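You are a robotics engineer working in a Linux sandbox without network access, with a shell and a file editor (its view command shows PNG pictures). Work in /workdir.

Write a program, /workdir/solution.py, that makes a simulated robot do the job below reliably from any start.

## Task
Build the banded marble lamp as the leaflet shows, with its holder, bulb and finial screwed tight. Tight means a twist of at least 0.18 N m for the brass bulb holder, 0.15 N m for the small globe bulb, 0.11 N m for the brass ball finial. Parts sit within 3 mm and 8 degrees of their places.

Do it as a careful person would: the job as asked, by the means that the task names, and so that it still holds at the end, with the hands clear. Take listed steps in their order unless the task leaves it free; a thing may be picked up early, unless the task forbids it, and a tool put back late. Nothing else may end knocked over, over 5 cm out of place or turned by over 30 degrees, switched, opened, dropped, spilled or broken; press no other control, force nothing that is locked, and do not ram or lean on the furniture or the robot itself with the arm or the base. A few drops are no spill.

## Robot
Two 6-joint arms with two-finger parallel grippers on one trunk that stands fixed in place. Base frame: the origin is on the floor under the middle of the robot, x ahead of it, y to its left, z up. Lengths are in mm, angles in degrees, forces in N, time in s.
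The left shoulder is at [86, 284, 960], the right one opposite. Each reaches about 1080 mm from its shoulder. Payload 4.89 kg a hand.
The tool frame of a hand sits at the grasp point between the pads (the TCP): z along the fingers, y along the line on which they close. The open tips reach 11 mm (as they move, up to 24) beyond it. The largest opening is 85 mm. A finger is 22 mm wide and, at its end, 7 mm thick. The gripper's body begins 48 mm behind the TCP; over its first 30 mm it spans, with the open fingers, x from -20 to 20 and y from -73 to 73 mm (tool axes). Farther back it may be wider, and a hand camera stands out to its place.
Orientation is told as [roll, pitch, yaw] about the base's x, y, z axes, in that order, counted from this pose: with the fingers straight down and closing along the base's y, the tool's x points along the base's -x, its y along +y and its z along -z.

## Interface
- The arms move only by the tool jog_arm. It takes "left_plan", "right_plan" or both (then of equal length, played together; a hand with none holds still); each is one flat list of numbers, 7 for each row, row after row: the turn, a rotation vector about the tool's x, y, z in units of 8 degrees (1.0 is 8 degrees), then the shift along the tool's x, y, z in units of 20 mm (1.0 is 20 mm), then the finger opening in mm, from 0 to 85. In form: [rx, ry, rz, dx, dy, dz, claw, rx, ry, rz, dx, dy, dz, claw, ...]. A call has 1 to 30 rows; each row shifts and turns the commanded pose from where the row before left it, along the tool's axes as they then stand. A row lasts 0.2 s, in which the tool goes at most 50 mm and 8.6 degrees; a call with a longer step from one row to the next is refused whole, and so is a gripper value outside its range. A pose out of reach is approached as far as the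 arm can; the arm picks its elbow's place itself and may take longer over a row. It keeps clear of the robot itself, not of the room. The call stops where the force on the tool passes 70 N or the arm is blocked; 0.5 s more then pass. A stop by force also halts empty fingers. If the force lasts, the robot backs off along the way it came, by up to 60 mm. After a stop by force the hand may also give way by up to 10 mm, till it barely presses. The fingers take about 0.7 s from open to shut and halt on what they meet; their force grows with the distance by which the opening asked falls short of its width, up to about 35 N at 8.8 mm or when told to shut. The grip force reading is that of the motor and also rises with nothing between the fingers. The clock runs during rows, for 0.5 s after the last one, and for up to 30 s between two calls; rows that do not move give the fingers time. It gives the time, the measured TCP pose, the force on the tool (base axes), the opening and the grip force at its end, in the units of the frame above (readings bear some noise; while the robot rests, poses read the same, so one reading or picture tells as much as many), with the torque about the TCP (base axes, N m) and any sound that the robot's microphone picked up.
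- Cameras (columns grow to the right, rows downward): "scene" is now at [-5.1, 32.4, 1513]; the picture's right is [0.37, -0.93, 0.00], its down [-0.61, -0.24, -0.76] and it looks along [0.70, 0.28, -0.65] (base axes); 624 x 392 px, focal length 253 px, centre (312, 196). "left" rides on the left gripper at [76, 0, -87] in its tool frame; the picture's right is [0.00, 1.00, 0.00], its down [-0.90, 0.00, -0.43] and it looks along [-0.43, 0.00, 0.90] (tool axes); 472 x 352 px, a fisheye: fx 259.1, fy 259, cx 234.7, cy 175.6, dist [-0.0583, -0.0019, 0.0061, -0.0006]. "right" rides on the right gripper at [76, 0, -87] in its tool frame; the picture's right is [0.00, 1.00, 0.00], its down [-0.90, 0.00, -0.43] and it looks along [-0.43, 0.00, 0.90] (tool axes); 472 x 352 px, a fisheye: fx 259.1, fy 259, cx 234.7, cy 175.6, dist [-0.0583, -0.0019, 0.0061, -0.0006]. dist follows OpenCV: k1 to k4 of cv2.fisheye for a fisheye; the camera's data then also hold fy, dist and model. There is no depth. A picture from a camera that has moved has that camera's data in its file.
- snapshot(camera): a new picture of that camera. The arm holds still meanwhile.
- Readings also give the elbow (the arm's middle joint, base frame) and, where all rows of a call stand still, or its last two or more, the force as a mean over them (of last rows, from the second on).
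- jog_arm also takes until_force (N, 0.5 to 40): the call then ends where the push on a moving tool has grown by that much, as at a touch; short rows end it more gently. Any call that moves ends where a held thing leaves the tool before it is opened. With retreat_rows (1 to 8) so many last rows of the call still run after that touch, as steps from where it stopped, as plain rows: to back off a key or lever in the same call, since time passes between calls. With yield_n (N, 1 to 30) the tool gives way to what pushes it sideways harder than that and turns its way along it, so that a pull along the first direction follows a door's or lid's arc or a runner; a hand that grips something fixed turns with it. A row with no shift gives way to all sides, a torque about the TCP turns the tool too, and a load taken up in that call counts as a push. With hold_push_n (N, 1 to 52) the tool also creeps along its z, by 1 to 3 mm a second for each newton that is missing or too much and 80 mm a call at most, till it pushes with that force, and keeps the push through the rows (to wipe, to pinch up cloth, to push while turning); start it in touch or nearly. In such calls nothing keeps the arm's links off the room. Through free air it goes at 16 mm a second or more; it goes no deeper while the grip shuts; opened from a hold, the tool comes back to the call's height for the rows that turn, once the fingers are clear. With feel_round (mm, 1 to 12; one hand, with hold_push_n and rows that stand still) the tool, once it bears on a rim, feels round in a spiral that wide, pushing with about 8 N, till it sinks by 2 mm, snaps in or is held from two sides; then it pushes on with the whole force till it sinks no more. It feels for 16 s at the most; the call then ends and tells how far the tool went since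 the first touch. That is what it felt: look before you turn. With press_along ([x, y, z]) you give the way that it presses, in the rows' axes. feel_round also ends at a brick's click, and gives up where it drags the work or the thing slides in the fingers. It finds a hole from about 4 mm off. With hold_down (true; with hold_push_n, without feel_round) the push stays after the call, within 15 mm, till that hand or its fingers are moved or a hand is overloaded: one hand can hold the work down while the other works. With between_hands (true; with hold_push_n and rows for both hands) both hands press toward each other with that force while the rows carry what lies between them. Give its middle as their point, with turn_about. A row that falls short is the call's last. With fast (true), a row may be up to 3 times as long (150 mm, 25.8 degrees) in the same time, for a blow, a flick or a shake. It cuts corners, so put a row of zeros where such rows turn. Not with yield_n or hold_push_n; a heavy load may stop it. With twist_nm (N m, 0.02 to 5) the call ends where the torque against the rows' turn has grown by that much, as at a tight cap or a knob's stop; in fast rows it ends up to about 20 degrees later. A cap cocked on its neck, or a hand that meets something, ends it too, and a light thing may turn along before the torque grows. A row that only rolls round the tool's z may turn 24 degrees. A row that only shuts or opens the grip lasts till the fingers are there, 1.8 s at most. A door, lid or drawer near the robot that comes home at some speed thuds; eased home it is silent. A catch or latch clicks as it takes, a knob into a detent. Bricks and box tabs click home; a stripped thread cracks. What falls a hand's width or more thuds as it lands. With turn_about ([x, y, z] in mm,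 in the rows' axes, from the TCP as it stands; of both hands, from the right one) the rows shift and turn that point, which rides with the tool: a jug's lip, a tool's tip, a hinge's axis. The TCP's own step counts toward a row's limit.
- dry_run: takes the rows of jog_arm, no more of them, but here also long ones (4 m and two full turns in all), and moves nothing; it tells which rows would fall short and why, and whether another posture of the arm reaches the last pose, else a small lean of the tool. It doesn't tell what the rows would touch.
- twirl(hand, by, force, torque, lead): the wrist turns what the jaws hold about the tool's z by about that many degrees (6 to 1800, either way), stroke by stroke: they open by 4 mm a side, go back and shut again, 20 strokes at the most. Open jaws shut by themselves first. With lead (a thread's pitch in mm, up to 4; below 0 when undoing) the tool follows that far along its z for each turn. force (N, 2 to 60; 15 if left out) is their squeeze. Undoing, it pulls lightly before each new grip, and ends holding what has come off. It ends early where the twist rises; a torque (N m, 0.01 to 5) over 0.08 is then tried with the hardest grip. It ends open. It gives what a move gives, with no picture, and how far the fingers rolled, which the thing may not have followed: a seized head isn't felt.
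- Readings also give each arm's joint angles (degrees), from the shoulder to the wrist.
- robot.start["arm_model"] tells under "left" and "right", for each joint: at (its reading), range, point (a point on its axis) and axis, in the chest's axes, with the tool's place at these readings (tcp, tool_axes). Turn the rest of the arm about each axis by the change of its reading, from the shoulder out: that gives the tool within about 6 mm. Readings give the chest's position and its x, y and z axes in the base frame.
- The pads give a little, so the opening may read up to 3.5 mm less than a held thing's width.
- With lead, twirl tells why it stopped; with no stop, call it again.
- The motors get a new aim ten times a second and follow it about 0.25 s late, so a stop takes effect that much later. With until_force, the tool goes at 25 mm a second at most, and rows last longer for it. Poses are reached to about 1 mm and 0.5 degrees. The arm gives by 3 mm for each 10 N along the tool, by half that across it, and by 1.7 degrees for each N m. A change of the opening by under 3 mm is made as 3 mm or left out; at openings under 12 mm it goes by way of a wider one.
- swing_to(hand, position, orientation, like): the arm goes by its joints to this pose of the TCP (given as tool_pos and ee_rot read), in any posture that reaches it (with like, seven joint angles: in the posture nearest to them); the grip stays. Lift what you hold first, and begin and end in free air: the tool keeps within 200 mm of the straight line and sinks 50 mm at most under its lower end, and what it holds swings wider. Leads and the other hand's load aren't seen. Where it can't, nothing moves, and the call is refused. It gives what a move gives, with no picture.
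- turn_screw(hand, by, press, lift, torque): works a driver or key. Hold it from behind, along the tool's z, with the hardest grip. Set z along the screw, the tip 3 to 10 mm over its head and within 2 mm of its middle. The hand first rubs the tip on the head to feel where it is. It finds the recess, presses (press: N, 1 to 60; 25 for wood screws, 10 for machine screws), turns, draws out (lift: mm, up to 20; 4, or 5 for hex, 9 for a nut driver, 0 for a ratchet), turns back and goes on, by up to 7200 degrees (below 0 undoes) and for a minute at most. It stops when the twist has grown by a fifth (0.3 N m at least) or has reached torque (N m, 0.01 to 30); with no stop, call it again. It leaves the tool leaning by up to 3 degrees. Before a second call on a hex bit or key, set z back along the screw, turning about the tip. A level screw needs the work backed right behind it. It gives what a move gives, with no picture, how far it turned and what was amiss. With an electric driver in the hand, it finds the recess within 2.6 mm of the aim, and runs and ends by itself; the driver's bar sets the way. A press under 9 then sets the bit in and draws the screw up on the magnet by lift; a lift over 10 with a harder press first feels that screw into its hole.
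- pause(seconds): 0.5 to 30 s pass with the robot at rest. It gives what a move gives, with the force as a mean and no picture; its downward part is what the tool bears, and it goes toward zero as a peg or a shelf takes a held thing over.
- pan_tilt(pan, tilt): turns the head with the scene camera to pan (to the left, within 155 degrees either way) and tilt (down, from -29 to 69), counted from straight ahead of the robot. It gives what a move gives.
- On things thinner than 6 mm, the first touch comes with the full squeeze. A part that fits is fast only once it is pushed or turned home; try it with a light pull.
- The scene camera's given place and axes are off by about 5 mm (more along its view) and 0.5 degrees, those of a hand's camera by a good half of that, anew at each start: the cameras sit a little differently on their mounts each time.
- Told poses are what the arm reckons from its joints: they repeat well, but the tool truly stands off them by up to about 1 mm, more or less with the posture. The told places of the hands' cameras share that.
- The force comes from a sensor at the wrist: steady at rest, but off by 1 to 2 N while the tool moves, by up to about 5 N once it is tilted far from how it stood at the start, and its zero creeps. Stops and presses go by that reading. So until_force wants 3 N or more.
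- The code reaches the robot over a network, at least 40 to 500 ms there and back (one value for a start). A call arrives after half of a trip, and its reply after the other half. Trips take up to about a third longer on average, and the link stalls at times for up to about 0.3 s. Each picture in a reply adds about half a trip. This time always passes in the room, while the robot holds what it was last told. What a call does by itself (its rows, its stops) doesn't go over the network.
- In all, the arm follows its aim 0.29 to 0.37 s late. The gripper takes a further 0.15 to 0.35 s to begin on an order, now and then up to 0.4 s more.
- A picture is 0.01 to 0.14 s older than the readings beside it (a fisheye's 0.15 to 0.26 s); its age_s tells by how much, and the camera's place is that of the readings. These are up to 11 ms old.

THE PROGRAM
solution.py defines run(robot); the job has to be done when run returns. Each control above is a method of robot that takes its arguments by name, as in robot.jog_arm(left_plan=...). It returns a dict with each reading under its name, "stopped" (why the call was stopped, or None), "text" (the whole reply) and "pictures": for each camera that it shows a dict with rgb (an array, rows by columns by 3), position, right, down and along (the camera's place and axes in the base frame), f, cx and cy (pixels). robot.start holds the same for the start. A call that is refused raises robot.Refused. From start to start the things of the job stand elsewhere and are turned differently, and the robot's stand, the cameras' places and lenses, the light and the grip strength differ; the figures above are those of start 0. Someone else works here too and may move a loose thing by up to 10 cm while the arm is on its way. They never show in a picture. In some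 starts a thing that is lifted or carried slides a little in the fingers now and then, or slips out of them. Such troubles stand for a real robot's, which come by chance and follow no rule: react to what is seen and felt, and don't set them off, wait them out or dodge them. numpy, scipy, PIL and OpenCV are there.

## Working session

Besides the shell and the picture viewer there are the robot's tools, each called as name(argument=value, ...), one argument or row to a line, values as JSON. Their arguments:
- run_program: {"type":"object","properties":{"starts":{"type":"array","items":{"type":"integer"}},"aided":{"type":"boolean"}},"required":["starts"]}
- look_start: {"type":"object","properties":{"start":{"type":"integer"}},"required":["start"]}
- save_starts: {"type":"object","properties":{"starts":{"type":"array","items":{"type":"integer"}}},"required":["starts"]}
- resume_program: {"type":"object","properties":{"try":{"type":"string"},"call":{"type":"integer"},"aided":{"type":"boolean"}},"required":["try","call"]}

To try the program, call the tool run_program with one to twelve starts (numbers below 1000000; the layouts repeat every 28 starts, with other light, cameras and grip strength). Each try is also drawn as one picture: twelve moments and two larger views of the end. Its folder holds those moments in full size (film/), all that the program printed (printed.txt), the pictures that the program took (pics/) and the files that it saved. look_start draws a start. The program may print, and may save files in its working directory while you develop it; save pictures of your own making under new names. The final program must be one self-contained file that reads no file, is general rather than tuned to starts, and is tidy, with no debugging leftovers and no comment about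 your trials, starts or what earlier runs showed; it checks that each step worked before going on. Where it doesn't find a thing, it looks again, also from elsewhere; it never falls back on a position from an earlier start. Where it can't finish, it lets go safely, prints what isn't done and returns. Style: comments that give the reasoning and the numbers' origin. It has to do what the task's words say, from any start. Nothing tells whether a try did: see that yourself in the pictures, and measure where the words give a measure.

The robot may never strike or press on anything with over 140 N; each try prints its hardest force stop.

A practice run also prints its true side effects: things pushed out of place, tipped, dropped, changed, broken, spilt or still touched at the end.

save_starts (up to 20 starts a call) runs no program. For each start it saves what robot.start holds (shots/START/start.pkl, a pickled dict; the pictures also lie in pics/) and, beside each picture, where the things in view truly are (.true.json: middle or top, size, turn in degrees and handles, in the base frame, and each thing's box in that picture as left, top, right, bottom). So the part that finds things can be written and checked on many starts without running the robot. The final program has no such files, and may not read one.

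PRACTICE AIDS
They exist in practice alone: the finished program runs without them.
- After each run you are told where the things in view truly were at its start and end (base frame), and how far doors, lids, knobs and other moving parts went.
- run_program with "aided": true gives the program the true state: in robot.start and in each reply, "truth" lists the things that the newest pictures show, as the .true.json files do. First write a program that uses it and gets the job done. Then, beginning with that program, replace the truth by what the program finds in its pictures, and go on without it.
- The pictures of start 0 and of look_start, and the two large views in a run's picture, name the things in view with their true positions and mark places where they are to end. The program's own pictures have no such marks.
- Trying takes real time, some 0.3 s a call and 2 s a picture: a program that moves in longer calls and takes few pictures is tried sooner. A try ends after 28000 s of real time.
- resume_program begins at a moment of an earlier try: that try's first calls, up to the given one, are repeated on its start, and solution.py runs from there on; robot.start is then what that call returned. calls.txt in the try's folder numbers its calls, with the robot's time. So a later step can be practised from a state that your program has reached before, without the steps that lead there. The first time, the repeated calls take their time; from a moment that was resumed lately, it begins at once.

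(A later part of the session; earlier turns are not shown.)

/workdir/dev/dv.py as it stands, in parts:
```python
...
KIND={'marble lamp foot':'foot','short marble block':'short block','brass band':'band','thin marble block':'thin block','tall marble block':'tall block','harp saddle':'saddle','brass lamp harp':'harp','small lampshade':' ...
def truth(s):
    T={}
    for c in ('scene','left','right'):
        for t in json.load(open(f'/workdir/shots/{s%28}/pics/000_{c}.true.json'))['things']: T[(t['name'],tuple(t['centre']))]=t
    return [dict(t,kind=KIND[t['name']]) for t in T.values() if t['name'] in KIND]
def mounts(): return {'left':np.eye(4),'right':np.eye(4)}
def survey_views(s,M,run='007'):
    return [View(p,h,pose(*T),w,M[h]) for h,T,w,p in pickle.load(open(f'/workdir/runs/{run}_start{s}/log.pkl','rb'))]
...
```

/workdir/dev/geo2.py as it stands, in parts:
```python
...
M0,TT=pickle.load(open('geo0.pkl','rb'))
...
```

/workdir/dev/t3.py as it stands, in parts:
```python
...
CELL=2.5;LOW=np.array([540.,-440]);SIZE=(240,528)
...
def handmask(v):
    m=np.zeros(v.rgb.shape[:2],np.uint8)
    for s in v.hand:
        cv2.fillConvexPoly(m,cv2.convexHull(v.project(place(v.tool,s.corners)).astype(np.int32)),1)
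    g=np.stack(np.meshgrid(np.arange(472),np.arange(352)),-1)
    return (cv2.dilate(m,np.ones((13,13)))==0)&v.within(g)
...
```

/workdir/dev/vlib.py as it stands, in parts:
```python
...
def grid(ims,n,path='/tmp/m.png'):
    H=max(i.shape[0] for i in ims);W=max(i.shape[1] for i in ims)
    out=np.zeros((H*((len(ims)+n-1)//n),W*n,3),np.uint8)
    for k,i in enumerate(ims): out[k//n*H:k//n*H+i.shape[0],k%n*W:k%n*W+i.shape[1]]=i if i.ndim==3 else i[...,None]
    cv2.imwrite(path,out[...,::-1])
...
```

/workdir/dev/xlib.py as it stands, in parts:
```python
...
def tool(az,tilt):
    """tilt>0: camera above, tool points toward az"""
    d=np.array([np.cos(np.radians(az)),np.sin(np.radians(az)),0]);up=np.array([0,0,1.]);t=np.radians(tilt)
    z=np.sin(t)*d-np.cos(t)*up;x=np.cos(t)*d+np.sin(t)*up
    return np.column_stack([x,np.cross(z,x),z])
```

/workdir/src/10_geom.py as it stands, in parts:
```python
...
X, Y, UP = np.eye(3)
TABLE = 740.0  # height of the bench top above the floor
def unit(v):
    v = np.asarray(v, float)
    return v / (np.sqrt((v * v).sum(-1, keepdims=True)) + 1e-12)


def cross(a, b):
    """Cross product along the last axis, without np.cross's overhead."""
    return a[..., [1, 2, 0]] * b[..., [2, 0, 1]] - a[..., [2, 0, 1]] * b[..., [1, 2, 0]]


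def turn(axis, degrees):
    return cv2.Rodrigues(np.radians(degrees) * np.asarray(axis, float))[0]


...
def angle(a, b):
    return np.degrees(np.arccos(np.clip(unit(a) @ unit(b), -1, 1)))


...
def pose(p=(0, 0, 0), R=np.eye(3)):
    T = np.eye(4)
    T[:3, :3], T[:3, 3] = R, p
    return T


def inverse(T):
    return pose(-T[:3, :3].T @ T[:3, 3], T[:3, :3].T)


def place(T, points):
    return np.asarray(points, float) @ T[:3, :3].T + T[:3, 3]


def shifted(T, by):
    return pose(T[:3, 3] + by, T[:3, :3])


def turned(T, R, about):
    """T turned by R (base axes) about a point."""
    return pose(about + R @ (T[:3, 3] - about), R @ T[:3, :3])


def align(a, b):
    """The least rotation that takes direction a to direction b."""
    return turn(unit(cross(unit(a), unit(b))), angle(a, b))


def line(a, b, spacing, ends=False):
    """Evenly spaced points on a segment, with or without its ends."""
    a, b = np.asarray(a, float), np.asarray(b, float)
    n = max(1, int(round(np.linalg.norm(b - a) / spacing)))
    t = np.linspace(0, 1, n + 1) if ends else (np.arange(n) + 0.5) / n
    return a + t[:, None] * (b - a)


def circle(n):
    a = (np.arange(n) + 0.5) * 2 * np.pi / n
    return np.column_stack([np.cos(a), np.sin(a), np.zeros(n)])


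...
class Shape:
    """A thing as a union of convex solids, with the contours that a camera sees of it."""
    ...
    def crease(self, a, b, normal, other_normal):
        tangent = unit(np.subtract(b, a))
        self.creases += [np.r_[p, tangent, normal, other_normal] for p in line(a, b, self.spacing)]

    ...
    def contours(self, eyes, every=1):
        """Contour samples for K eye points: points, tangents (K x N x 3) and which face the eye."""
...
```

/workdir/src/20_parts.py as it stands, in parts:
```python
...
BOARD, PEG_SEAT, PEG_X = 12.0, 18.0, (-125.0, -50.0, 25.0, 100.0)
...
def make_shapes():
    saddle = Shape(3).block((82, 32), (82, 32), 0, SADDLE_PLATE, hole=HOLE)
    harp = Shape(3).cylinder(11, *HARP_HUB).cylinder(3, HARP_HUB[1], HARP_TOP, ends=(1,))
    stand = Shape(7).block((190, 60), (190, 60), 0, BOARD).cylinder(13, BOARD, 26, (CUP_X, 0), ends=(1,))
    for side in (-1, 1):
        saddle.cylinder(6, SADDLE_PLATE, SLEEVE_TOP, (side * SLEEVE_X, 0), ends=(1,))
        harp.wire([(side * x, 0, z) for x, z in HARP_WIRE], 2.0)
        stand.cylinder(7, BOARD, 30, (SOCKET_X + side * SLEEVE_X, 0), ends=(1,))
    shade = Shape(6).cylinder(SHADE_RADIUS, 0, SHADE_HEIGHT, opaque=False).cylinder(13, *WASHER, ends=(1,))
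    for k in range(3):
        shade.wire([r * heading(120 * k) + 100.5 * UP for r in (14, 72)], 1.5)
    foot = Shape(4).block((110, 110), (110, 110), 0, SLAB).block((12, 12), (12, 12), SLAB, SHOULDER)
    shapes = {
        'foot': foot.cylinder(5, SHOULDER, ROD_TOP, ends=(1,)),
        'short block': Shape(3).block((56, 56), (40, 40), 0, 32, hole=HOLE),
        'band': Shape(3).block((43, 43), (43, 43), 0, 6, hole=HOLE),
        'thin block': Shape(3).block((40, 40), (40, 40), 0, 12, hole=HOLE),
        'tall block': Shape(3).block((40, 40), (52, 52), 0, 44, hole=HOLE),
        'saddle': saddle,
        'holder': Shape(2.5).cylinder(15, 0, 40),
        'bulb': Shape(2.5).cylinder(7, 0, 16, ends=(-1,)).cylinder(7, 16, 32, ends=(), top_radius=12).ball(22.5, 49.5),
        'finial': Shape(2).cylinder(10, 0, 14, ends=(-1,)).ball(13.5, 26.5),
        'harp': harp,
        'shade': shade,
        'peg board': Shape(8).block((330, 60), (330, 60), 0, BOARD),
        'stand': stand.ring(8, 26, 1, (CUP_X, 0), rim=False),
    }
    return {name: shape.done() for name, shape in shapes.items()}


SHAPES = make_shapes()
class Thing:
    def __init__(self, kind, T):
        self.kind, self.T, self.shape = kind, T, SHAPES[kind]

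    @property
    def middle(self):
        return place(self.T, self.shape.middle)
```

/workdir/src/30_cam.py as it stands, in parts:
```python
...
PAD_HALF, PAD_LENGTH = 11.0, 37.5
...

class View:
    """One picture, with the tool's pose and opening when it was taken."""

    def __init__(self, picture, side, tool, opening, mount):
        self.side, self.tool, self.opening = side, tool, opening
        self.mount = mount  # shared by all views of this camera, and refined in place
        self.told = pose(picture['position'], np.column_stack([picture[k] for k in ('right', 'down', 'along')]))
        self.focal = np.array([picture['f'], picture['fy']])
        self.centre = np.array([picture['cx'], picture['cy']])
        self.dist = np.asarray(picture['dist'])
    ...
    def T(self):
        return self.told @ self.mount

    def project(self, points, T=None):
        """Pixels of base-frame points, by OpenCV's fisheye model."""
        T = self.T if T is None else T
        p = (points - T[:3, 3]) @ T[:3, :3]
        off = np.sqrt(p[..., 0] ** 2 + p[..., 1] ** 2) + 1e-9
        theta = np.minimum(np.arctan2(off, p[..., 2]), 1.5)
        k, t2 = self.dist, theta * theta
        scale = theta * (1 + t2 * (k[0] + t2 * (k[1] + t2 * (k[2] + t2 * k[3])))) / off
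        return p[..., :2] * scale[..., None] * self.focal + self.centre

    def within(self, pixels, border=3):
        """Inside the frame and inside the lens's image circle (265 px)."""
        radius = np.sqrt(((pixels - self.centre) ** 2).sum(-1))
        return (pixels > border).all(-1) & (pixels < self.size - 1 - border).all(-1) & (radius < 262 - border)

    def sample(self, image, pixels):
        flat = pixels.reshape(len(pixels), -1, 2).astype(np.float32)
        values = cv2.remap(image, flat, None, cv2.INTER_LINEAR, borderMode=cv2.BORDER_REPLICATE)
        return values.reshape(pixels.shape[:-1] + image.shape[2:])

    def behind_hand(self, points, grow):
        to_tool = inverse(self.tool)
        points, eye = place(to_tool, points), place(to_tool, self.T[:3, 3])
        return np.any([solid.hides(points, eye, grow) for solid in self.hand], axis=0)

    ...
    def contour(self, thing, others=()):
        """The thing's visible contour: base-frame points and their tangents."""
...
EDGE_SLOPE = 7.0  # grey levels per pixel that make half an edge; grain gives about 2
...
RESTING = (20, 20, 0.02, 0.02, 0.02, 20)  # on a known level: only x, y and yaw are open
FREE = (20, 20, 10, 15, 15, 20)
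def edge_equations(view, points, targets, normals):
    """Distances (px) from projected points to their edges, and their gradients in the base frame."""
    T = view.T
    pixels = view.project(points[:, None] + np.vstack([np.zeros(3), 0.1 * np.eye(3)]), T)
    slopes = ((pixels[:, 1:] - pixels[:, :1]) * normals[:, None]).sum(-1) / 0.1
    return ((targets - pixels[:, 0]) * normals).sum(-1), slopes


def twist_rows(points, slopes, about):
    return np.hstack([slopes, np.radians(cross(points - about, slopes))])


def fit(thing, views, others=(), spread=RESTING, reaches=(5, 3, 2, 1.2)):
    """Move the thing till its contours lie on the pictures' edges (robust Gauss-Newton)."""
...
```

View /tmp/m.png

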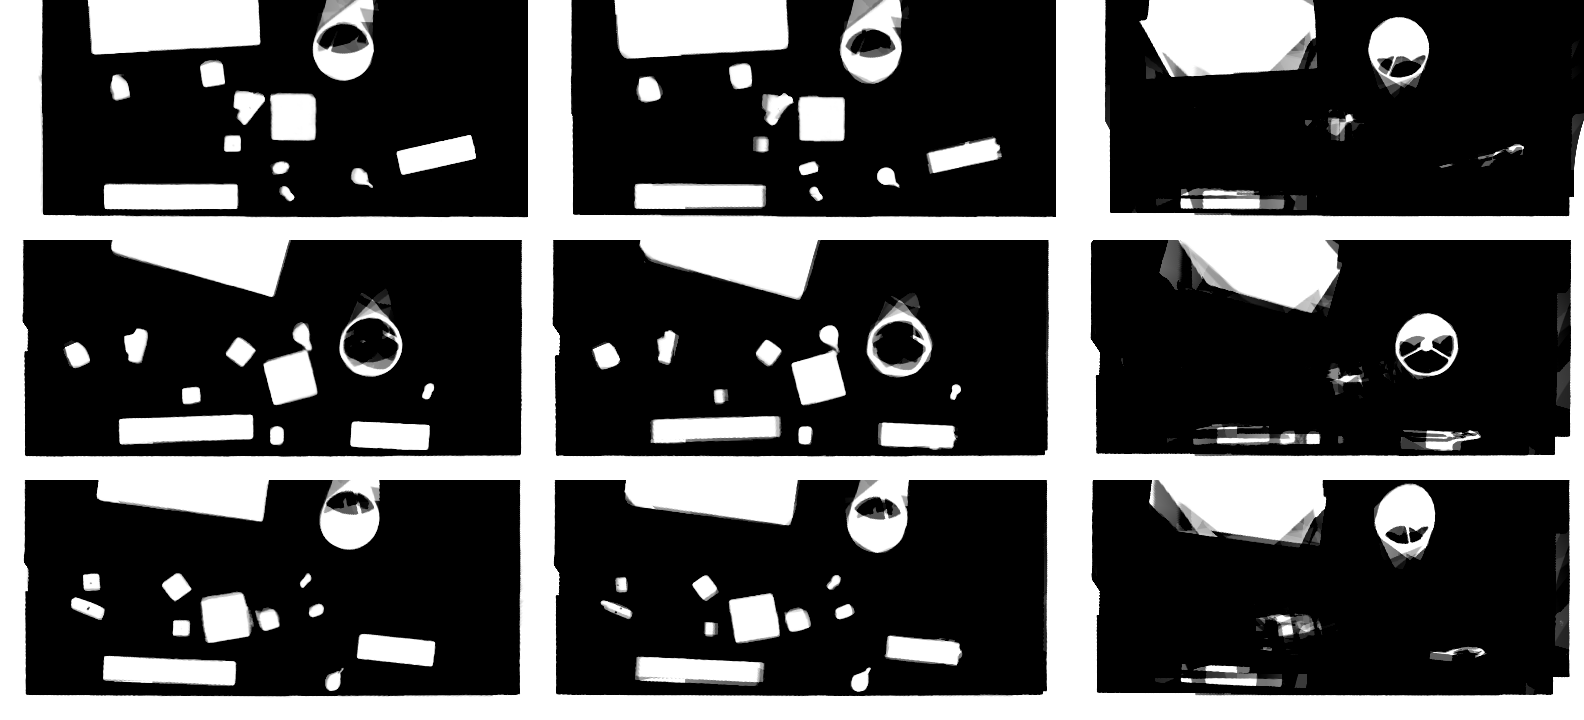

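```bash
cd /workdir/dev; cat > t4.py <<'E'
exec(open('t3.py').read().split('ims=[]')[0])
ims=[];M=mounts()
for s in (1,5,8,11,3,6):
    V=survey_views(s,M)
    U=[handmask(v) for v in V]
    for h in (17,):
        gx,gy=np.meshgrid(np.arange(SIZE[0]),np.arange(SIZE[1]),indexing='ij')
        P=np.stack([LOW[0]+CELL*gx,LOW[1]+CELL*gy,gx*0+TABLE+h],-1)
        seen=np.zeros(SIZE);col=np.zeros(SIZE+(3,));ye=np.zeros(SIZE)
        for v,u in zip(V,U):
            px=v.project(P).astype(np.float32)
            w=cv2.remap(u.astype(np.float32),px,None,cv2.INTER_LINEAR)*np.clip((420/np.linalg.norm(P-v.T[:3,3],axis=-1))**3,0,1)
            c=cv2.remap(v.rgb,px,None,cv2.INTER_LINEAR).astype(float)
            seen+=w;col+=w[...,None]*c;ye+=w*(c[...,0]-c[...,2])/(c[...,0]+c[...,2]+20)
        ims.append(cv2.resize((col/(seen[...,None]+1e-3)).astype(np.uint8)[::-1,::-1][50:,40:480],None,fx=1,fy=1))
        ims.append(cv2.applyColorMap((np.clip(ye/(seen+1e-3)/.5,0,1)*255).astype(np.uint8)[::-1,::-1][50:,40:480].copy(),cv2.COLORMAP_TURBO)[...,::-1])
grid(ims,4)
E
python3 t4.py
```

```text
(no output)
```

View /tmp/m.png

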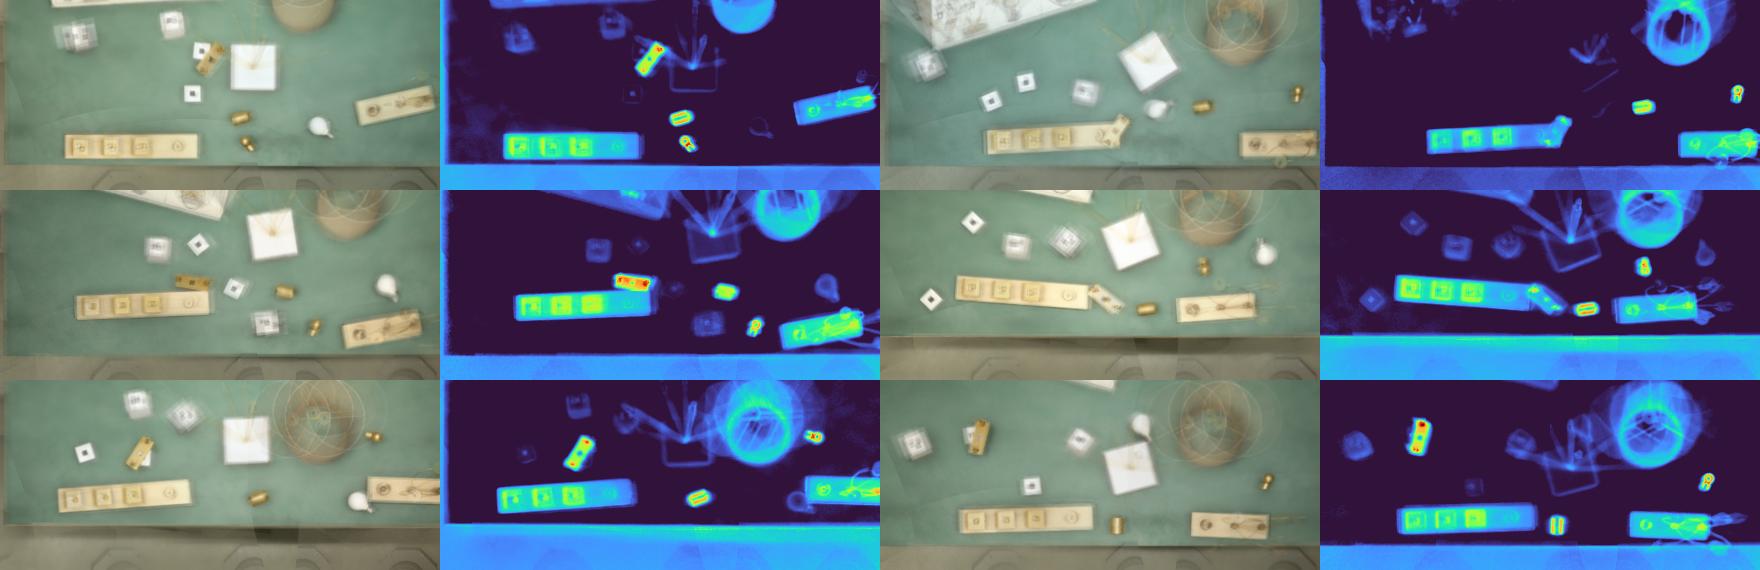

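```bash
cd /workdir/dev; cat > t5.py <<'E'
from dv import *
from geo2 import gauge
for s in range(0,28,3):
    for t in json.load(open(f'/workdir/shots/{s}/pics/000_scene.true.json'))['things']+json.load(open(f'/workdir/shots/{s}/pics/000_left.true.json'))['things']:
        if t['name'] not in KIND: print(s,t)
import subprocess
print(subprocess.getoutput('grep -rho "leaflet.\{0,200\}" /workdir/runs/00[4-8]*/*.txt | head -3'))
M=mounts();M0,TT=pickle.load(open('geo0.pkl','rb'))
for h in M: M[h][:]=M0[h]
L=pickle.load(open('/workdir/runs/005_start0/log.pkl','rb'));print([(i,l[0]) for i,l in enumerate(L)])
V=survey_views(0,M)
grid([V[1].rgb,V[4].rgb,V[9].rgb,V[10].rgb,L[0][3]['rgb'],L[1][3]['rgb']],3)
E
python3 t5.py
```

```text
[(0, 'leaf'), (1, 'leaf'), (2, 'leaf'), (3, 'leaf'), (4, 'leaf'), (5, 'leaf'), (6, 'tall'), (7, 'tall'), (8, 'short'), (9, 'saddle'), (10, 'saddle'), (11, 'thin'), (12, 'finial'), (13, 'finial'), (14, 'band'), (15, 'band'), (16, 'peg'), (17, 'holder'), (18, 'holder'), (19, 'bulb'), (20, 'foot'), (21, 'foot'), (22, 'shade'), (23, 'shade'), (24, 'harp'), (25, 'harp'), (26, 'stand')]/workdir/dev/t5.py:7: SyntaxWarning: invalid escape sequence '\{'
  print(subprocess.getoutput('grep -rho "leaflet.\{0,200\}" /workdir/runs/00[4-8]*/*.txt | head -3'))
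```

View /tmp/m.png

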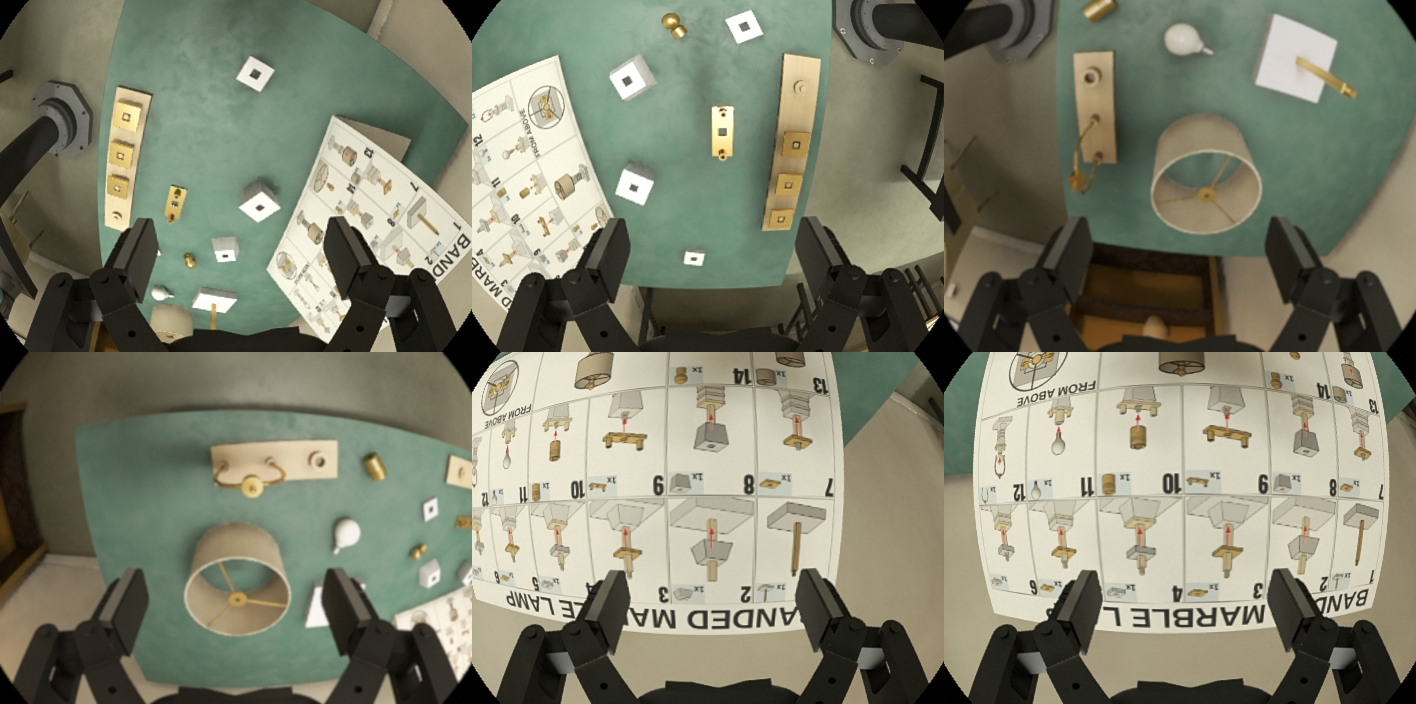

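```bash
cd /workdir/dev; python3 - <<'E'
s=open('/workdir/src/20_parts.py').read()
s=s.replace("""    foot = Shape(4)""","""    # The leaflet is an A3 card that leans back by 25 degrees on a prop; its face looks along -x.
    leaflet, face = Shape(12), np.array([(125, -210, 269), (0, -210, 0), (0, 210, 0), (125, 210, 269)], float)
    for a, b in zip(face, face[1:]):
        leaflet.crease(a, b, unit([-269, 0, 125]), unit([-269, 0, 125]))
    leaflet.solid(np.vstack([face, face[1:3] + 200 * X]), face)
    foot = Shape(4)""").replace("""        'peg board':""","""        'leaflet': leaflet,
        'peg board':""")
open('/workdir/src/20_parts.py','w').write(s)
s=open('/workdir/src/30_cam.py').read()
s=s.replace("""    def behind_hand(self""","""    def open_pixels(self):
        \"\"\"Mask of the pixels that show the room, not the gripper or the lens's dark corners.\"\"\"
        hand = np.zeros(self.rgb.shape[:2], np.uint8)
        for solid in self.hand:
            cv2.fillConvexPoly(hand, cv2.convexHull(self.project(place(self.tool, solid.corners)).astype(np.int32)), 1)
        pixels = np.stack(np.meshgrid(*map(np.arange, self.size)), -1)
        return (cv2.dilate(hand, np.ones((13, 13))) == 0) & self.within(pixels)

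    def behind_hand(self""")
open('/workdir/src/30_cam.py','w').write(s)
E
cat > /workdir/src/40_find.py <<'E'
# ======================================================================================
# Finding things: all views are laid over each other on level planes above the bench.
# An edge adds up only on the plane at its true height.
# ======================================================================================

CELL, LEVEL = 2.5, 4.0  # grid pitch across and between the planes
GRID_LOW, GRID_SIZE = np.array([500.0, -520.0]), (288, 592)  # what the two arms can reach of the bench


def cell_of(points):
    return np.round((np.asarray(points)[..., :2] - GRID_LOW) / CELL).astype(int)


def disc(radius):
    return cv2.getStructuringElement(cv2.MORPH_ELLIPSE, (2 * int(radius / CELL) + 1,) * 2)


class Ground:
    def __init__(self, views):
        self.views, self.levels = views, {}
        self.open = [view.open_pixels().astype(np.uint8) for view in views]
        seen, green = np.zeros((2,) + GRID_SIZE, np.float32)
        for view, mask, (pixels, weight) in zip(views, self.open, self.laid(6.0)):
            rgb = cv2.GaussianBlur(view.rgb.astype(np.float32), (0, 0), 0.8)
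            tint = (rgb[..., 1] - rgb[..., 0]) / (rgb[..., 1] + rgb[..., 0] + 20)
            # Each picture has its own colour cast, so the bench in it sets the scale.
            bench = np.median(np.r_[tint[(mask > 0) & (tint > 0.05)], 0.09])
            seen += weight
            green += weight * view.sample(np.clip((tint / bench - 0.35) / 0.3, 0, 1), pixels)
        # A cell is bare if a third of its views show green: the others may be looking past a thing.
        self.bare = (green > 0.17 * seen + 0.05).astype(np.uint8)
        self.bench = np.zeros(GRID_SIZE, np.uint8)
        count, labels, stats, _ = cv2.connectedComponentsWithStats(cv2.erode(self.bare, disc(5)))
        if count > 1:
            largest = (labels == 1 + stats[1:, cv2.CC_STAT_AREA].argmax()).astype(np.uint8)
            cv2.fillConvexPoly(self.bench, cv2.convexHull(cv2.findNonZero(largest)), 1)

    def laid(self, height):
        """For each view: the pixel of every cell on this plane, and how much that view counts there."""
        axes = [low + CELL * (4 * np.arange(n // 4) + 1.5) for low, n in zip(GRID_LOW, GRID_SIZE)]
        points = np.stack(np.meshgrid(*axes, [TABLE + height], indexing='ij'), -1)[:, :, 0]
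        for view, mask in zip(self.views, self.open):
            nearness = np.minimum(400 / np.linalg.norm(points - view.T[:3, 3], axis=-1), 1) ** 3
            pixels, nearness = (cv2.resize(a.astype(np.float32), GRID_SIZE[::-1]) for a in (view.project(points), nearness))
            yield pixels, nearness * cv2.remap(mask, pixels, None, cv2.INTER_NEAREST)

    def edges(self, level):
        """Mean edge on a plane: its size is the strength, its phase twice the normal's angle."""
        if level not in self.levels:
            total, seen = np.zeros(GRID_SIZE + (2,), np.float32), np.full(GRID_SIZE, 0.3, np.float32)
            channels = np.ones((1, 3), np.float32)
            for view, (pixels, weight) in zip(self.views, self.laid(level * LEVEL)):
                image = view.sample(view.image, pixels)
                gx, gy = (cv2.Sobel(image, -1, *order, scale=1 / 8) for order in ((0, 1), (1, 0)))
                xx, yy, xy = (cv2.transform(a * b, channels) for a, b in ((gx, gx), (gy, gy), (gx, gy)))
                share = weight / (xx + yy + EDGE_SLOPE ** 2)
                total[..., 0] += share * (xx - yy)
                total[..., 1] += share * 2 * xy
                seen += weight
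            self.levels[level] = (total / seen[..., None]).view(np.complex64).ravel()
        return self.levels[level]

    def covered(self, but=()):
        """Cells of the bench that are not bare, leaving out the footprints of some things."""
        cells = cv2.dilate(1 - self.bare, disc(8)) & self.bench
        for thing in but:
            cv2.fillConvexPoly(cells, cv2.convexHull(cell_of(place(thing.T, thing.shape.corners))[:, ::-1].astype(np.int32)), 0)
        return cells

    def match(self, shape, T, cells):
        """How well the shape's outline from above lies on edges, with its middle over each cell."""
        points, tangents, keep = (a[0] for a in shape.contours(place(inverse(T), [5000 * UP])))
        points, tangents = place(T, points[keep]), tangents[keep] @ T[:3, :3].T
        # Steep lines belong to no plane, and the planes are only kept for low things and rims.
        keep = (abs(tangents[:, 2]) < 0.95) & ((points[:, 2] < TABLE + 62) | (abs(tangents[:, 2]) < 0.05))
        keep = np.flatnonzero(keep)[::max(1, keep.sum() // 40)]
        offsets = np.round(points[keep, :2] / CELL).astype(int) @ [GRID_SIZE[1], 1]
        phases = -np.exp(-2j * np.arctan2(tangents[keep, 1], tangents[keep, 0])).astype(np.complex64)
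        levels = np.round((points[keep, 2] - TABLE) / LEVEL).astype(int)
        total = np.zeros(len(cells), np.complex64)
        for offset, phase, level in zip(offsets, phases, levels):
            total += self.edges(level).take(cells + offset, mode='clip') * phase
        return total.real / len(keep)

    def guesses(self, kind, rests, mask, count):
        """The best distinct poses for a kind of thing, its middle somewhere on the mask."""
        shape, cells, found = SHAPES[kind], np.flatnonzero(mask), []
        for rest in rests if len(cells) else ():
            # Yaw steps move the outline's far ends by about two cells.
            reach = np.linalg.norm(place(rest.T, shape.corners)[:, :2], axis=1).max()
            for yaw in np.arange(0, rest.period, np.degrees(2.2 * CELL / reach)):
                T = turned(rest.T, turn(UP, yaw), np.zeros(3))
                score = self.match(shape, T, cells)
                for _ in range(min(count, 4)):
                    best = score.argmax()
                    at = np.divmod(cells[best], GRID_SIZE[1])
                    found.append((score[best], shifted(T, np.r_[GRID_LOW + CELL * np.array(at), 0]), rest))
                    score[(abs(cells // GRID_SIZE[1] - at[0]) < 7) & (abs(cells % GRID_SIZE[1] - at[1]) < 7)] = -1
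        kept = []
        for score, T, rest in sorted(found, key=lambda f: -f[0]):
            guess = Thing(kind, T, rest.level)
            if all(np.linalg.norm(guess.middle - other.middle) > 12 or np.trace(T[:3, :3].T @ other.T[:3, :3]) < 2.5
                   for other in kept):
                guess.score = score
                kept.append(guess)
                if len(kept) == count:
                    break
        return kept


class Rest:
    """A way of lying: which way in the thing is up, on what height, and after what yaw it repeats."""

    def __init__(self, kind, up, period, height=0.0, level=True):
        shape, R = SHAPES[kind], align(up, UP)
        lowest = (shape.corners @ R.T)[:, 2].min()
        self.T = pose(np.r_[-(R @ shape.middle)[:2], TABLE + height - lowest], R)
        self.period, self.level = period, level  # level: it lies flat on a known height


def tipped(degrees, toward=X):
    return turn(cross(UP, toward), degrees) @ UP


def leaning(kind, directions, angles=(12, 23, 34)):
    return [Rest(kind, tipped(a, toward), 360, level=False) for toward in directions for a in angles]


# How things are expected to lie, and then how else they may lie, as after a fall.
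USUAL_RESTS = {
    'leaflet': [Rest('leaflet', UP, 360)],
    'peg board': [Rest('peg board', UP, 180)],
    'stand': [Rest('stand', UP, 360)],
    'foot': [Rest('foot', UP, 90)],
    'shade': [Rest('shade', UP, 1)],
    'short block': [Rest('short block', UP, 90)],
    'tall block': [Rest('tall block', UP, 90)],
    'thin block': [Rest('thin block', UP, 90)],
    'band': [Rest('band', UP, 90, height) for height in (PEG_SEAT, 0)],
    'saddle': [Rest('saddle', UP, 180)],
    'holder': [Rest('holder', X, 180)],
    'bulb': [Rest('bulb', tipped(78), 360, level=False)],
    'finial': [Rest('finial', tipped(83), 360)],
}
ODD_RESTS = {
    'saddle': [Rest('saddle', UP, 180, BOARD, level=False)] + leaning('saddle', (X, Y)),
    'bulb': [Rest('bulb', tipped(a), 360, level=False) for a in (95, 114)],
}


def best_views(thing, views, count=5):
    """The nearest views that have the thing in the open."""
    good = [view for view in views if view.within(view.project(thing.middle), 12)
            and not view.behind_hand(thing.middle[None], 2)[0]]
    return sorted(good, key=lambda view: np.linalg.norm(view.T[:3, 3] - thing.middle))[:count]


E
python3 - <<'E'
s=open('/workdir/src/20_parts.py').read()
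s=s.replace("""    def __init__(self, kind, T):
        self.kind, self.T, self.shape = kind, T, SHAPES[kind]
""","""    def __init__(self, kind, T, level=True):
        self.kind, self.T, self.shape = kind, T, SHAPES[kind]
        self.level = level  # it lies flat on a known height, so only x, y and yaw are open
        self.score = 0.0
""")
open('/workdir/src/20_parts.py','w').write(s)
s=open('/workdir/src/10_geom.py').read()
s=s.replace("""    return turn(unit(cross(unit(a), unit(b))), angle(a, b))""","""    axis = cross(unit(a), unit(b))
    return turn(unit(axis) if axis @ axis > 1e-12 else X, angle(a, b))""")
open('/workdir/src/10_geom.py','w').write(s)
E
cat > t6.py <<'E'
from dv import *
for s in map(int,sys.argv[1:]):
    M=mounts();V=survey_views(s,M);t0=time.time();G=Ground(V);TR=truth(s);print('start',s)
    big=[]
    for k,R in USUAL_RESTS.items():
        t1=time.time()
        mask=G.covered([b for b in big if b.kind in('leaflet','foot','shade')])
        if k in('leaflet','shade'):
            mask=cv2.dilate(mask,disc(70))
        if SHAPES[k].radius>70: mask[::2]=0;mask[:,::2]=0
        g=G.guesses(k,R+ODD_RESTS.get(k,[]),mask,1 if k=='leaflet' else 5);t2=time.time()
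        o=[]
        for t in g:
            sup,n=fit(t,best_views(t,V),big,RESTING if t.level else FREE)
            e=min([np.linalg.norm(t.middle-a['centre']) for a in TR if a['kind']==k]+[999])
            o.append(f'{t.score:.2f}/{sup:.2f}'+(f'*{e:.0f}' if e<12 else ''))
        if SHAPES[k].radius>70: big.append(g[0])
        print(f'  {k:12s} {mask.sum():6d} {t2-t1:.1f}+{time.time()-t2:.1f}s',*o)
    print(time.time()-t0)
E
python3 t6.py 1 5
```

```text
start 1
  leaflet       31667 3.1+0.1s 0.70/0.66
  peg board      5448 0.4+0.5s 0.84/0.67*5 0.70/0.56 0.66/0.54 0.62/0.53 0.54/0.52
  stand          5448 0.5+0.5s 0.56/0.55*2 0.51/0.37 0.51/0.33 0.51/0.42 0.49/0.47*3
  foot           5448 0.8+0.8s 0.59/0.60*2 0.58/0.60*2 0.28/0.31*10 0.26/0.24 0.26/0.31*10
  shade         30606 0.7+0.6s 0.37/0.50*4 0.13/0.19 0.13/0.18 0.12/0.17
  short block   17380 0.2+0.4s 0.31/0.48 0.31/0.46 0.30/0.46 0.29/0.58*3 0.28/0.48
  tall block    17380 0.2+0.4s 0.63/0.54*1 0.39/0.34 0.38/0.33 0.37/0.35 0.34/0.54*1
  thin block    17380 0.0+0.3s 0.73/0.58*0 0.71/0.58*0 0.44/0.52*3 0.42/0.00 0.40/0.00
  band          17380 0.1+0.4s 0.58/0.48 0.58/0.56*2 0.58/0.56*2 0.55/0.55*3 0.51/0.48
  saddle        17380 3.0+0.6s 0.44/0.60*4 0.37/0.50*5 0.37/0.30 0.36/0.40 0.35/0.44
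  holder        17380 0.1+0.3s 0.55/0.62*2 0.50/0.38 0.49/0.38 0.48/0.42 0.48/0.42
  bulb          17380 0.6+0.4s 0.57/0.53*2 0.50/0.38 0.50/0.37*11 0.50/0.38 0.50/0.36
  finial        17380 0.2+0.5s 0.48/0.52*4 0.41/0.47*8 0.40/0.41*5 0.37/0.49 0.36/0.48
16.268333196640015
start 5
  leaflet       32237 3.7+0.0s 0.60/0.52
  peg board      5474 0.5+0.5s 0.65/0.47*7 0.54/0.41 0.54/0.40 0.47/0.37 0.40/0.33
  stand          5474 0.7+0.8s 0.50/0.52*1 0.45/0.26 0.42/0.30 0.41/0.35 0.41/0.22
  foot           5474 0.9+1.1s 0.49/0.39*2 0.20/0.22 0.20/0.18 0.20/0.23 0.19/0.18
  shade         31502 0.6+0.8s 0.41/0.53*3 0.20/0.19 0.19/0.19 0.13/0.17
  short block   18295 0.3+0.4s 0.30/0.40*4 0.29/0.42 0.27/0.42 0.23/0.39 0.23/0.39
  tall block    18295 0.2+0.4s 0.56/0.49*3 0.29/0.32 0.29/0.28 0.28/0.35 0.28/0.31
  thin block    18295 0.0+0.3s 0.57/0.49*7 0.55/0.48*6 0.46/0.49*7 0.37/0.00 0.35/0.00
  band          18295 0.1+0.4s 0.54/0.45 0.51/0.44 0.49/0.44 0.46/0.51*5 0.46/0.39
  saddle        18295 3.2+0.5s 0.36/0.47*6 0.32/0.53*8 0.32/0.39 0.30/0.32 0.30/0.35
  holder        18295 0.1+0.6s 0.44/0.41 0.43/0.39 0.43/0.51*3 0.40/0.39 0.39/0.34
  bulb          18295 1.1+0.7s 0.42/0.49*1 0.40/0.30 0.39/0.33 0.39/0.32 0.39/0.31
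  finial        18295 0.3+0.5s 0.43/0.54*2 0.38/0.43*4 0.34/0.42 0.34/0.44 0.33/0.38*6
19.38533663749695
```

```bash
cd /workdir/dev; python3 - <<'E'
s=open('/workdir/src/30_cam.py').read()
s=s.replace('''class View:
''','''class Mount:
    """How a camera truly sits against its told pose, and its true focal length against the told one."""

    def __init__(self):
        self.error = np.r_[np.zeros(6), 0.0]  # shift, turn vector (camera axes) and zoom in per cent
        self.T = np.eye(4)

    def correct(self, step):
        self.error = self.error + step
        self.T = pose(self.error[:3], turn(self.error[3:6], 1))


class View:
''').replace("return self.told @ self.mount","return self.told @ self.mount.T").replace("scale[..., None] * self.focal + self.centre","scale[..., None] * self.focal * (1 + self.mount.error[6] / 100) + self.centre")
s+='''
def pad_outline():
    """The front edges of the wide-open pads in the tool frame, as the hand camera sees them."""
    inner, outer, tip = PAD_SEEN
    ends = [((PAD_HALF, inner + 1, tip), (PAD_HALF, outer - 1, tip)),
            ((PAD_HALF - 2, inner, tip), (2 - PAD_HALF, inner, tip)),
            ((-PAD_HALF, inner, tip - 2), (-PAD_HALF, inner, tip - 30)),
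            ((PAD_HALF, outer, tip - 1), (PAD_HALF, outer, tip - 8))]
    samples = np.array([np.r_[p, unit(np.subtract(b, a))] for a, b in ends for p in line(a, b, 2.0)])
    samples = np.vstack([samples, samples * [1, -1, 1, 1, -1, 1]])
    return samples[:, :3], samples[:, 3:]


PAD_SEEN = (42.6, 49.2, 9.5)
MOUNT_SPREAD = (3, 3, 3, 0.4, 0.4, 0.4, 1.0)


def calibrate(things, views, reaches=(5, 3, 2, 1.5)):
    """Fit the things and both cameras' mounts together.

    The things fix the mounts at bench distance; the pads, whose place is known, fix them close up.
    """
    mounts = list({id(view.mount): view.mount for view in views}.values())
    first = 6 * len(things)
    spread = np.concatenate([RESTING if thing.level else FREE for thing in things] + [MOUNT_SPREAD] * len(mounts))
    pads = pad_outline()
    for reach in reaches:
        found = []
        for view in views:
            for i, thing in enumerate(things):
                if np.linalg.norm(view.T[:3, 3] - thing.middle) < 520:
                    points, tangents = view.contour(thing, things)
                    if len(points):
                        found.append((view, i, place(inverse(thing.T), points), reach, *view.edges(points, tangents, reach)))
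            if view.opening > 84:
                points, tangents = place(view.tool, pads[0]), pads[1] @ view.tool[:3, :3].T
                found.append((view, None, points, 2.5 * reach, *view.edges(points, tangents, 2.5 * reach)))
        for _ in range(2):
            H = np.diag(1 / spread ** 2)
            g = -H @ np.concatenate([np.zeros(first)] + [mount.error for mount in mounts])
            for view, i, points, scale, targets, normals, strength in found:
                T = view.T
                points = points if i is None else place(things[i].T, points)
                miss, slopes = edge_equations(view, points, targets, normals)
                rows = np.column_stack([-twist_rows(place(inverse(T), points), slopes @ T[:3, :3], 0),
                                        ((targets - view.centre) * normals).sum(-1) / 100])
                index = first + 7 * mounts.index(view.mount) + np.arange(7)
                if i is not None:
                    rows, index = np.hstack([twist_rows(points, slopes, things[i].middle), rows]), np.r_[6 * i + np.arange(6), index]
                weight = strength / (1 + (2 * miss / scale) ** 2) ** 2
                H[np.ix_(index, index)] += (rows.T * weight) @ rows
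                g[index] += rows.T @ (weight * miss)
            step = np.linalg.solve(H, g)
            for thing, change in zip(things, step[:first].reshape(-1, 6)):
                thing.T = shifted(turned(thing.T, turn(change[3:], 1), thing.middle), change[:3])
            for mount, change in zip(mounts, step[first:].reshape(-1, 7)):
                mount.correct(change)


'''
open('/workdir/src/30_cam.py','w').write(s)
s=open('dv.py').read().replace("{'left':np.eye(4),'right':np.eye(4)}","{'left':Mount(),'right':Mount()}")
open('dv.py','w').write(s)
E
cat > t7.py <<'E'
from dv import *
from scipy.optimize import least_squares
# average pad edges over all cameras with nominal mounts
P,Tn=pad_outline();E=[];ims=[]
for s in range(12):
    M=mounts();V=survey_views(s,M)
    for h in M:
        vs=[v for v in V if v.side==h];m=[]
        for v in vs:
            pts=place(v.tool,P);tg,nm,st=v.edges(pts,Tn@v.tool[:3,:3].T,12)
            m.append(((tg-v.project(pts))*nm).sum(-1))
        E.append(np.median(m,0))
        if s<4: 
            im=cv2.resize(np.median([v.rgb for v in vs],0).astype(np.uint8),None,fx=5,fy=5,interpolation=cv2.INTER_CUBIC)
            for u in v.project(pts): cv2.circle(im,tuple(((u+.5)*5-.5).round().astype(int).tolist()),2,(255,0,0),-1)
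            ims.append(im[1030:1560,500:850]);
grid(ims,4)
E=np.array(E);n=len(P)//2
for a,b in((0,2),(2,11),(11,25),(25,29)): print(a,b,E[:,a:b].mean(),E[:,n+a:n+b].mean(),E[:,a:b].mean(1).std())
E
python3 t7.py
```

```text
0 2 -2.244804101321959 2.3746406873940757 3.3115005045811676
2 11 -0.7798105548471215 -0.6971145849668852 2.9112764143263297
11 25 -0.6803950928079656 -1.4588519102016742 3.736949927488489
25 29 -1.5942046248136574 1.733384737802955 2.5742993464874377
```

View /tmp/m.png

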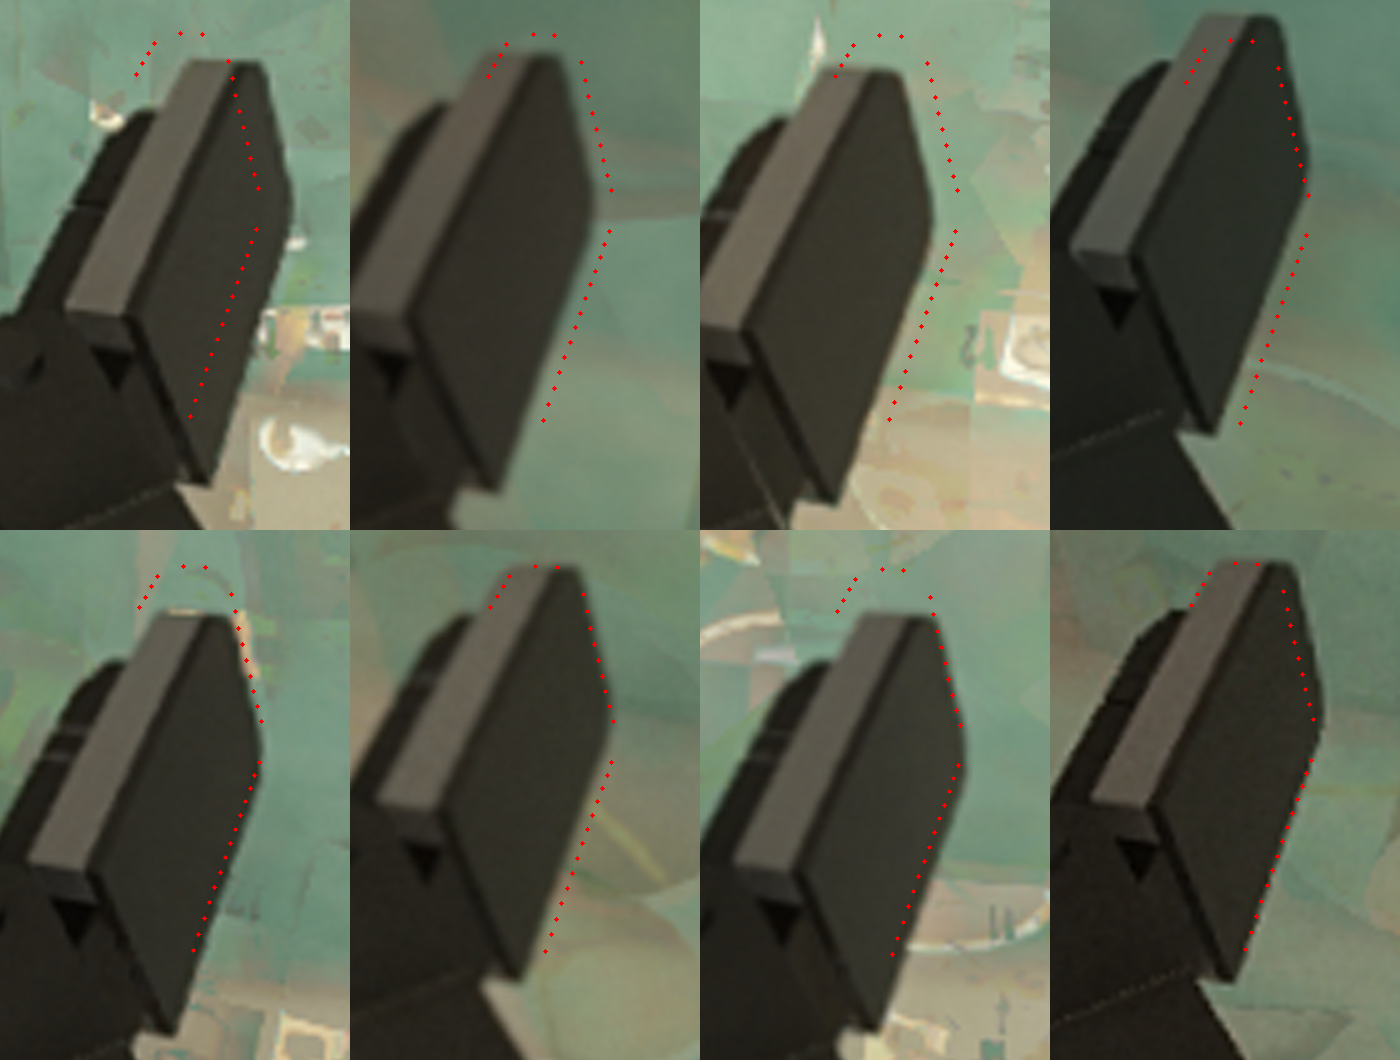

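```bash
cd /workdir/dev; cat >> dv.py <<'E'
def lying(kind,c,az,tilt,level=True):
    R=turn(UP,az)@turn(Y,tilt);return Thing(kind,pose(np.array(c)-R@SHAPES[kind].middle,R),level)
def true_things(s,kinds=('foot','short block','tall block','thin block','band','shade','peg board','stand')):
    out=[]
    for t in truth(s):
        if t['kind'] in kinds:
            R=turn(UP,t['yaw']);out.append(Thing(t['kind'],pose([*t['centre'][:2],t['foot_top_z'][0]],R)))
    return out
def close_views(M):
    return [(n,t,View(p,h,pose(*T),85,M[h])) for n,h,t,p,T in pickle.load(open('/workdir/runs/005_start0/log.pkl','rb'))[6:]]
def gauge(v,o,u,w,x0,x1,z0,z1,k,step=10):
    a=x0+(np.arange(int((x1-x0)*k))+.5)/k;b=z1-(np.arange(int((z1-z0)*k))+.5)/k
    m=v.project(o+a[None,:,None]*u+b[:,None,None]*w).astype(np.float32)
    im=cv2.remap(v.rgb,m[...,0],m[...,1],cv2.INTER_CUBIC);g=im.copy()
    for x in range(-200,200,step): cv2.line(g,(int((x-x0)*k),0),(int((x-x0)*k),2000),(255,0,255) if x%50==0 else (0,0,255))
    for z in range(-200,200,step): cv2.line(g,(0,int((z1-z)*k)),(2000,int((z1-z)*k)),(255,0,255) if z%50==0 else (0,0,255));cv2.putText(im,str(z),(0,int((z1-z)*k)),0,.4,(255,255,255))
    return cv2.addWeighted(im,.8,g,.2,0)
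E
cat > t8.py <<'E'
from dv import *
M=mounts();V=survey_views(0,M);C=close_views(M);TH=true_things(0)
for v in V+[c[2] for c in C]: v.opening=84
th=[t for t in TH if t.kind not in('peg board','stand')]
calibrate(th,V);print([m.error for m in M.values()])
calibrate(th,V+[c[2] for c in C]);print([m.error for m in M.values()])
pickle.dump({h:M[h].error for h in M},open('m0.pkl','wb'))
for t,u in zip(th,[t for t in true_things(0) if t.kind not in('peg board','stand')]): print(t.kind,(t.middle-u.middle)[:2],end=' ')
by={t.kind:t for t in TH};ims=[]
for k,vs,L in(('peg board',[V[3],C[10][2]],175),('stand',[V[10],C[20][2]],110)):
    T=by[k].T
    for v in vs: ims.append(gauge(v,T[:3,3]+12*UP,T[:3,0],T[:3,1],-L,L,-45,45,4.5))
grid(ims,1)
E
python3 t8.py
```

```text
[array([-2.31, -0.4 , -2.6 ,  0.  ,  0.01,  0.25,  0.44]), array([-0.49,  0.75,  6.51,  0.11,  0.19,  0.18, -0.17])]
[array([-3.03, -1.75, -1.1 , -0.18,  0.1 ,  0.28,  0.22]), array([-0.34, -0.18,  5.72, -0.02,  0.19,  0.21, -0.13])]
foot [0.99 0.55] short block [-0.1   0.19] band [-0.99  0.31] thin block [-0.51  0.53] band [-1.13  0.47] thin block [-1.06  0.96] band [-1.12  0.35] tall block [-1.07  0.57] shade [0.26 0.65] 
```

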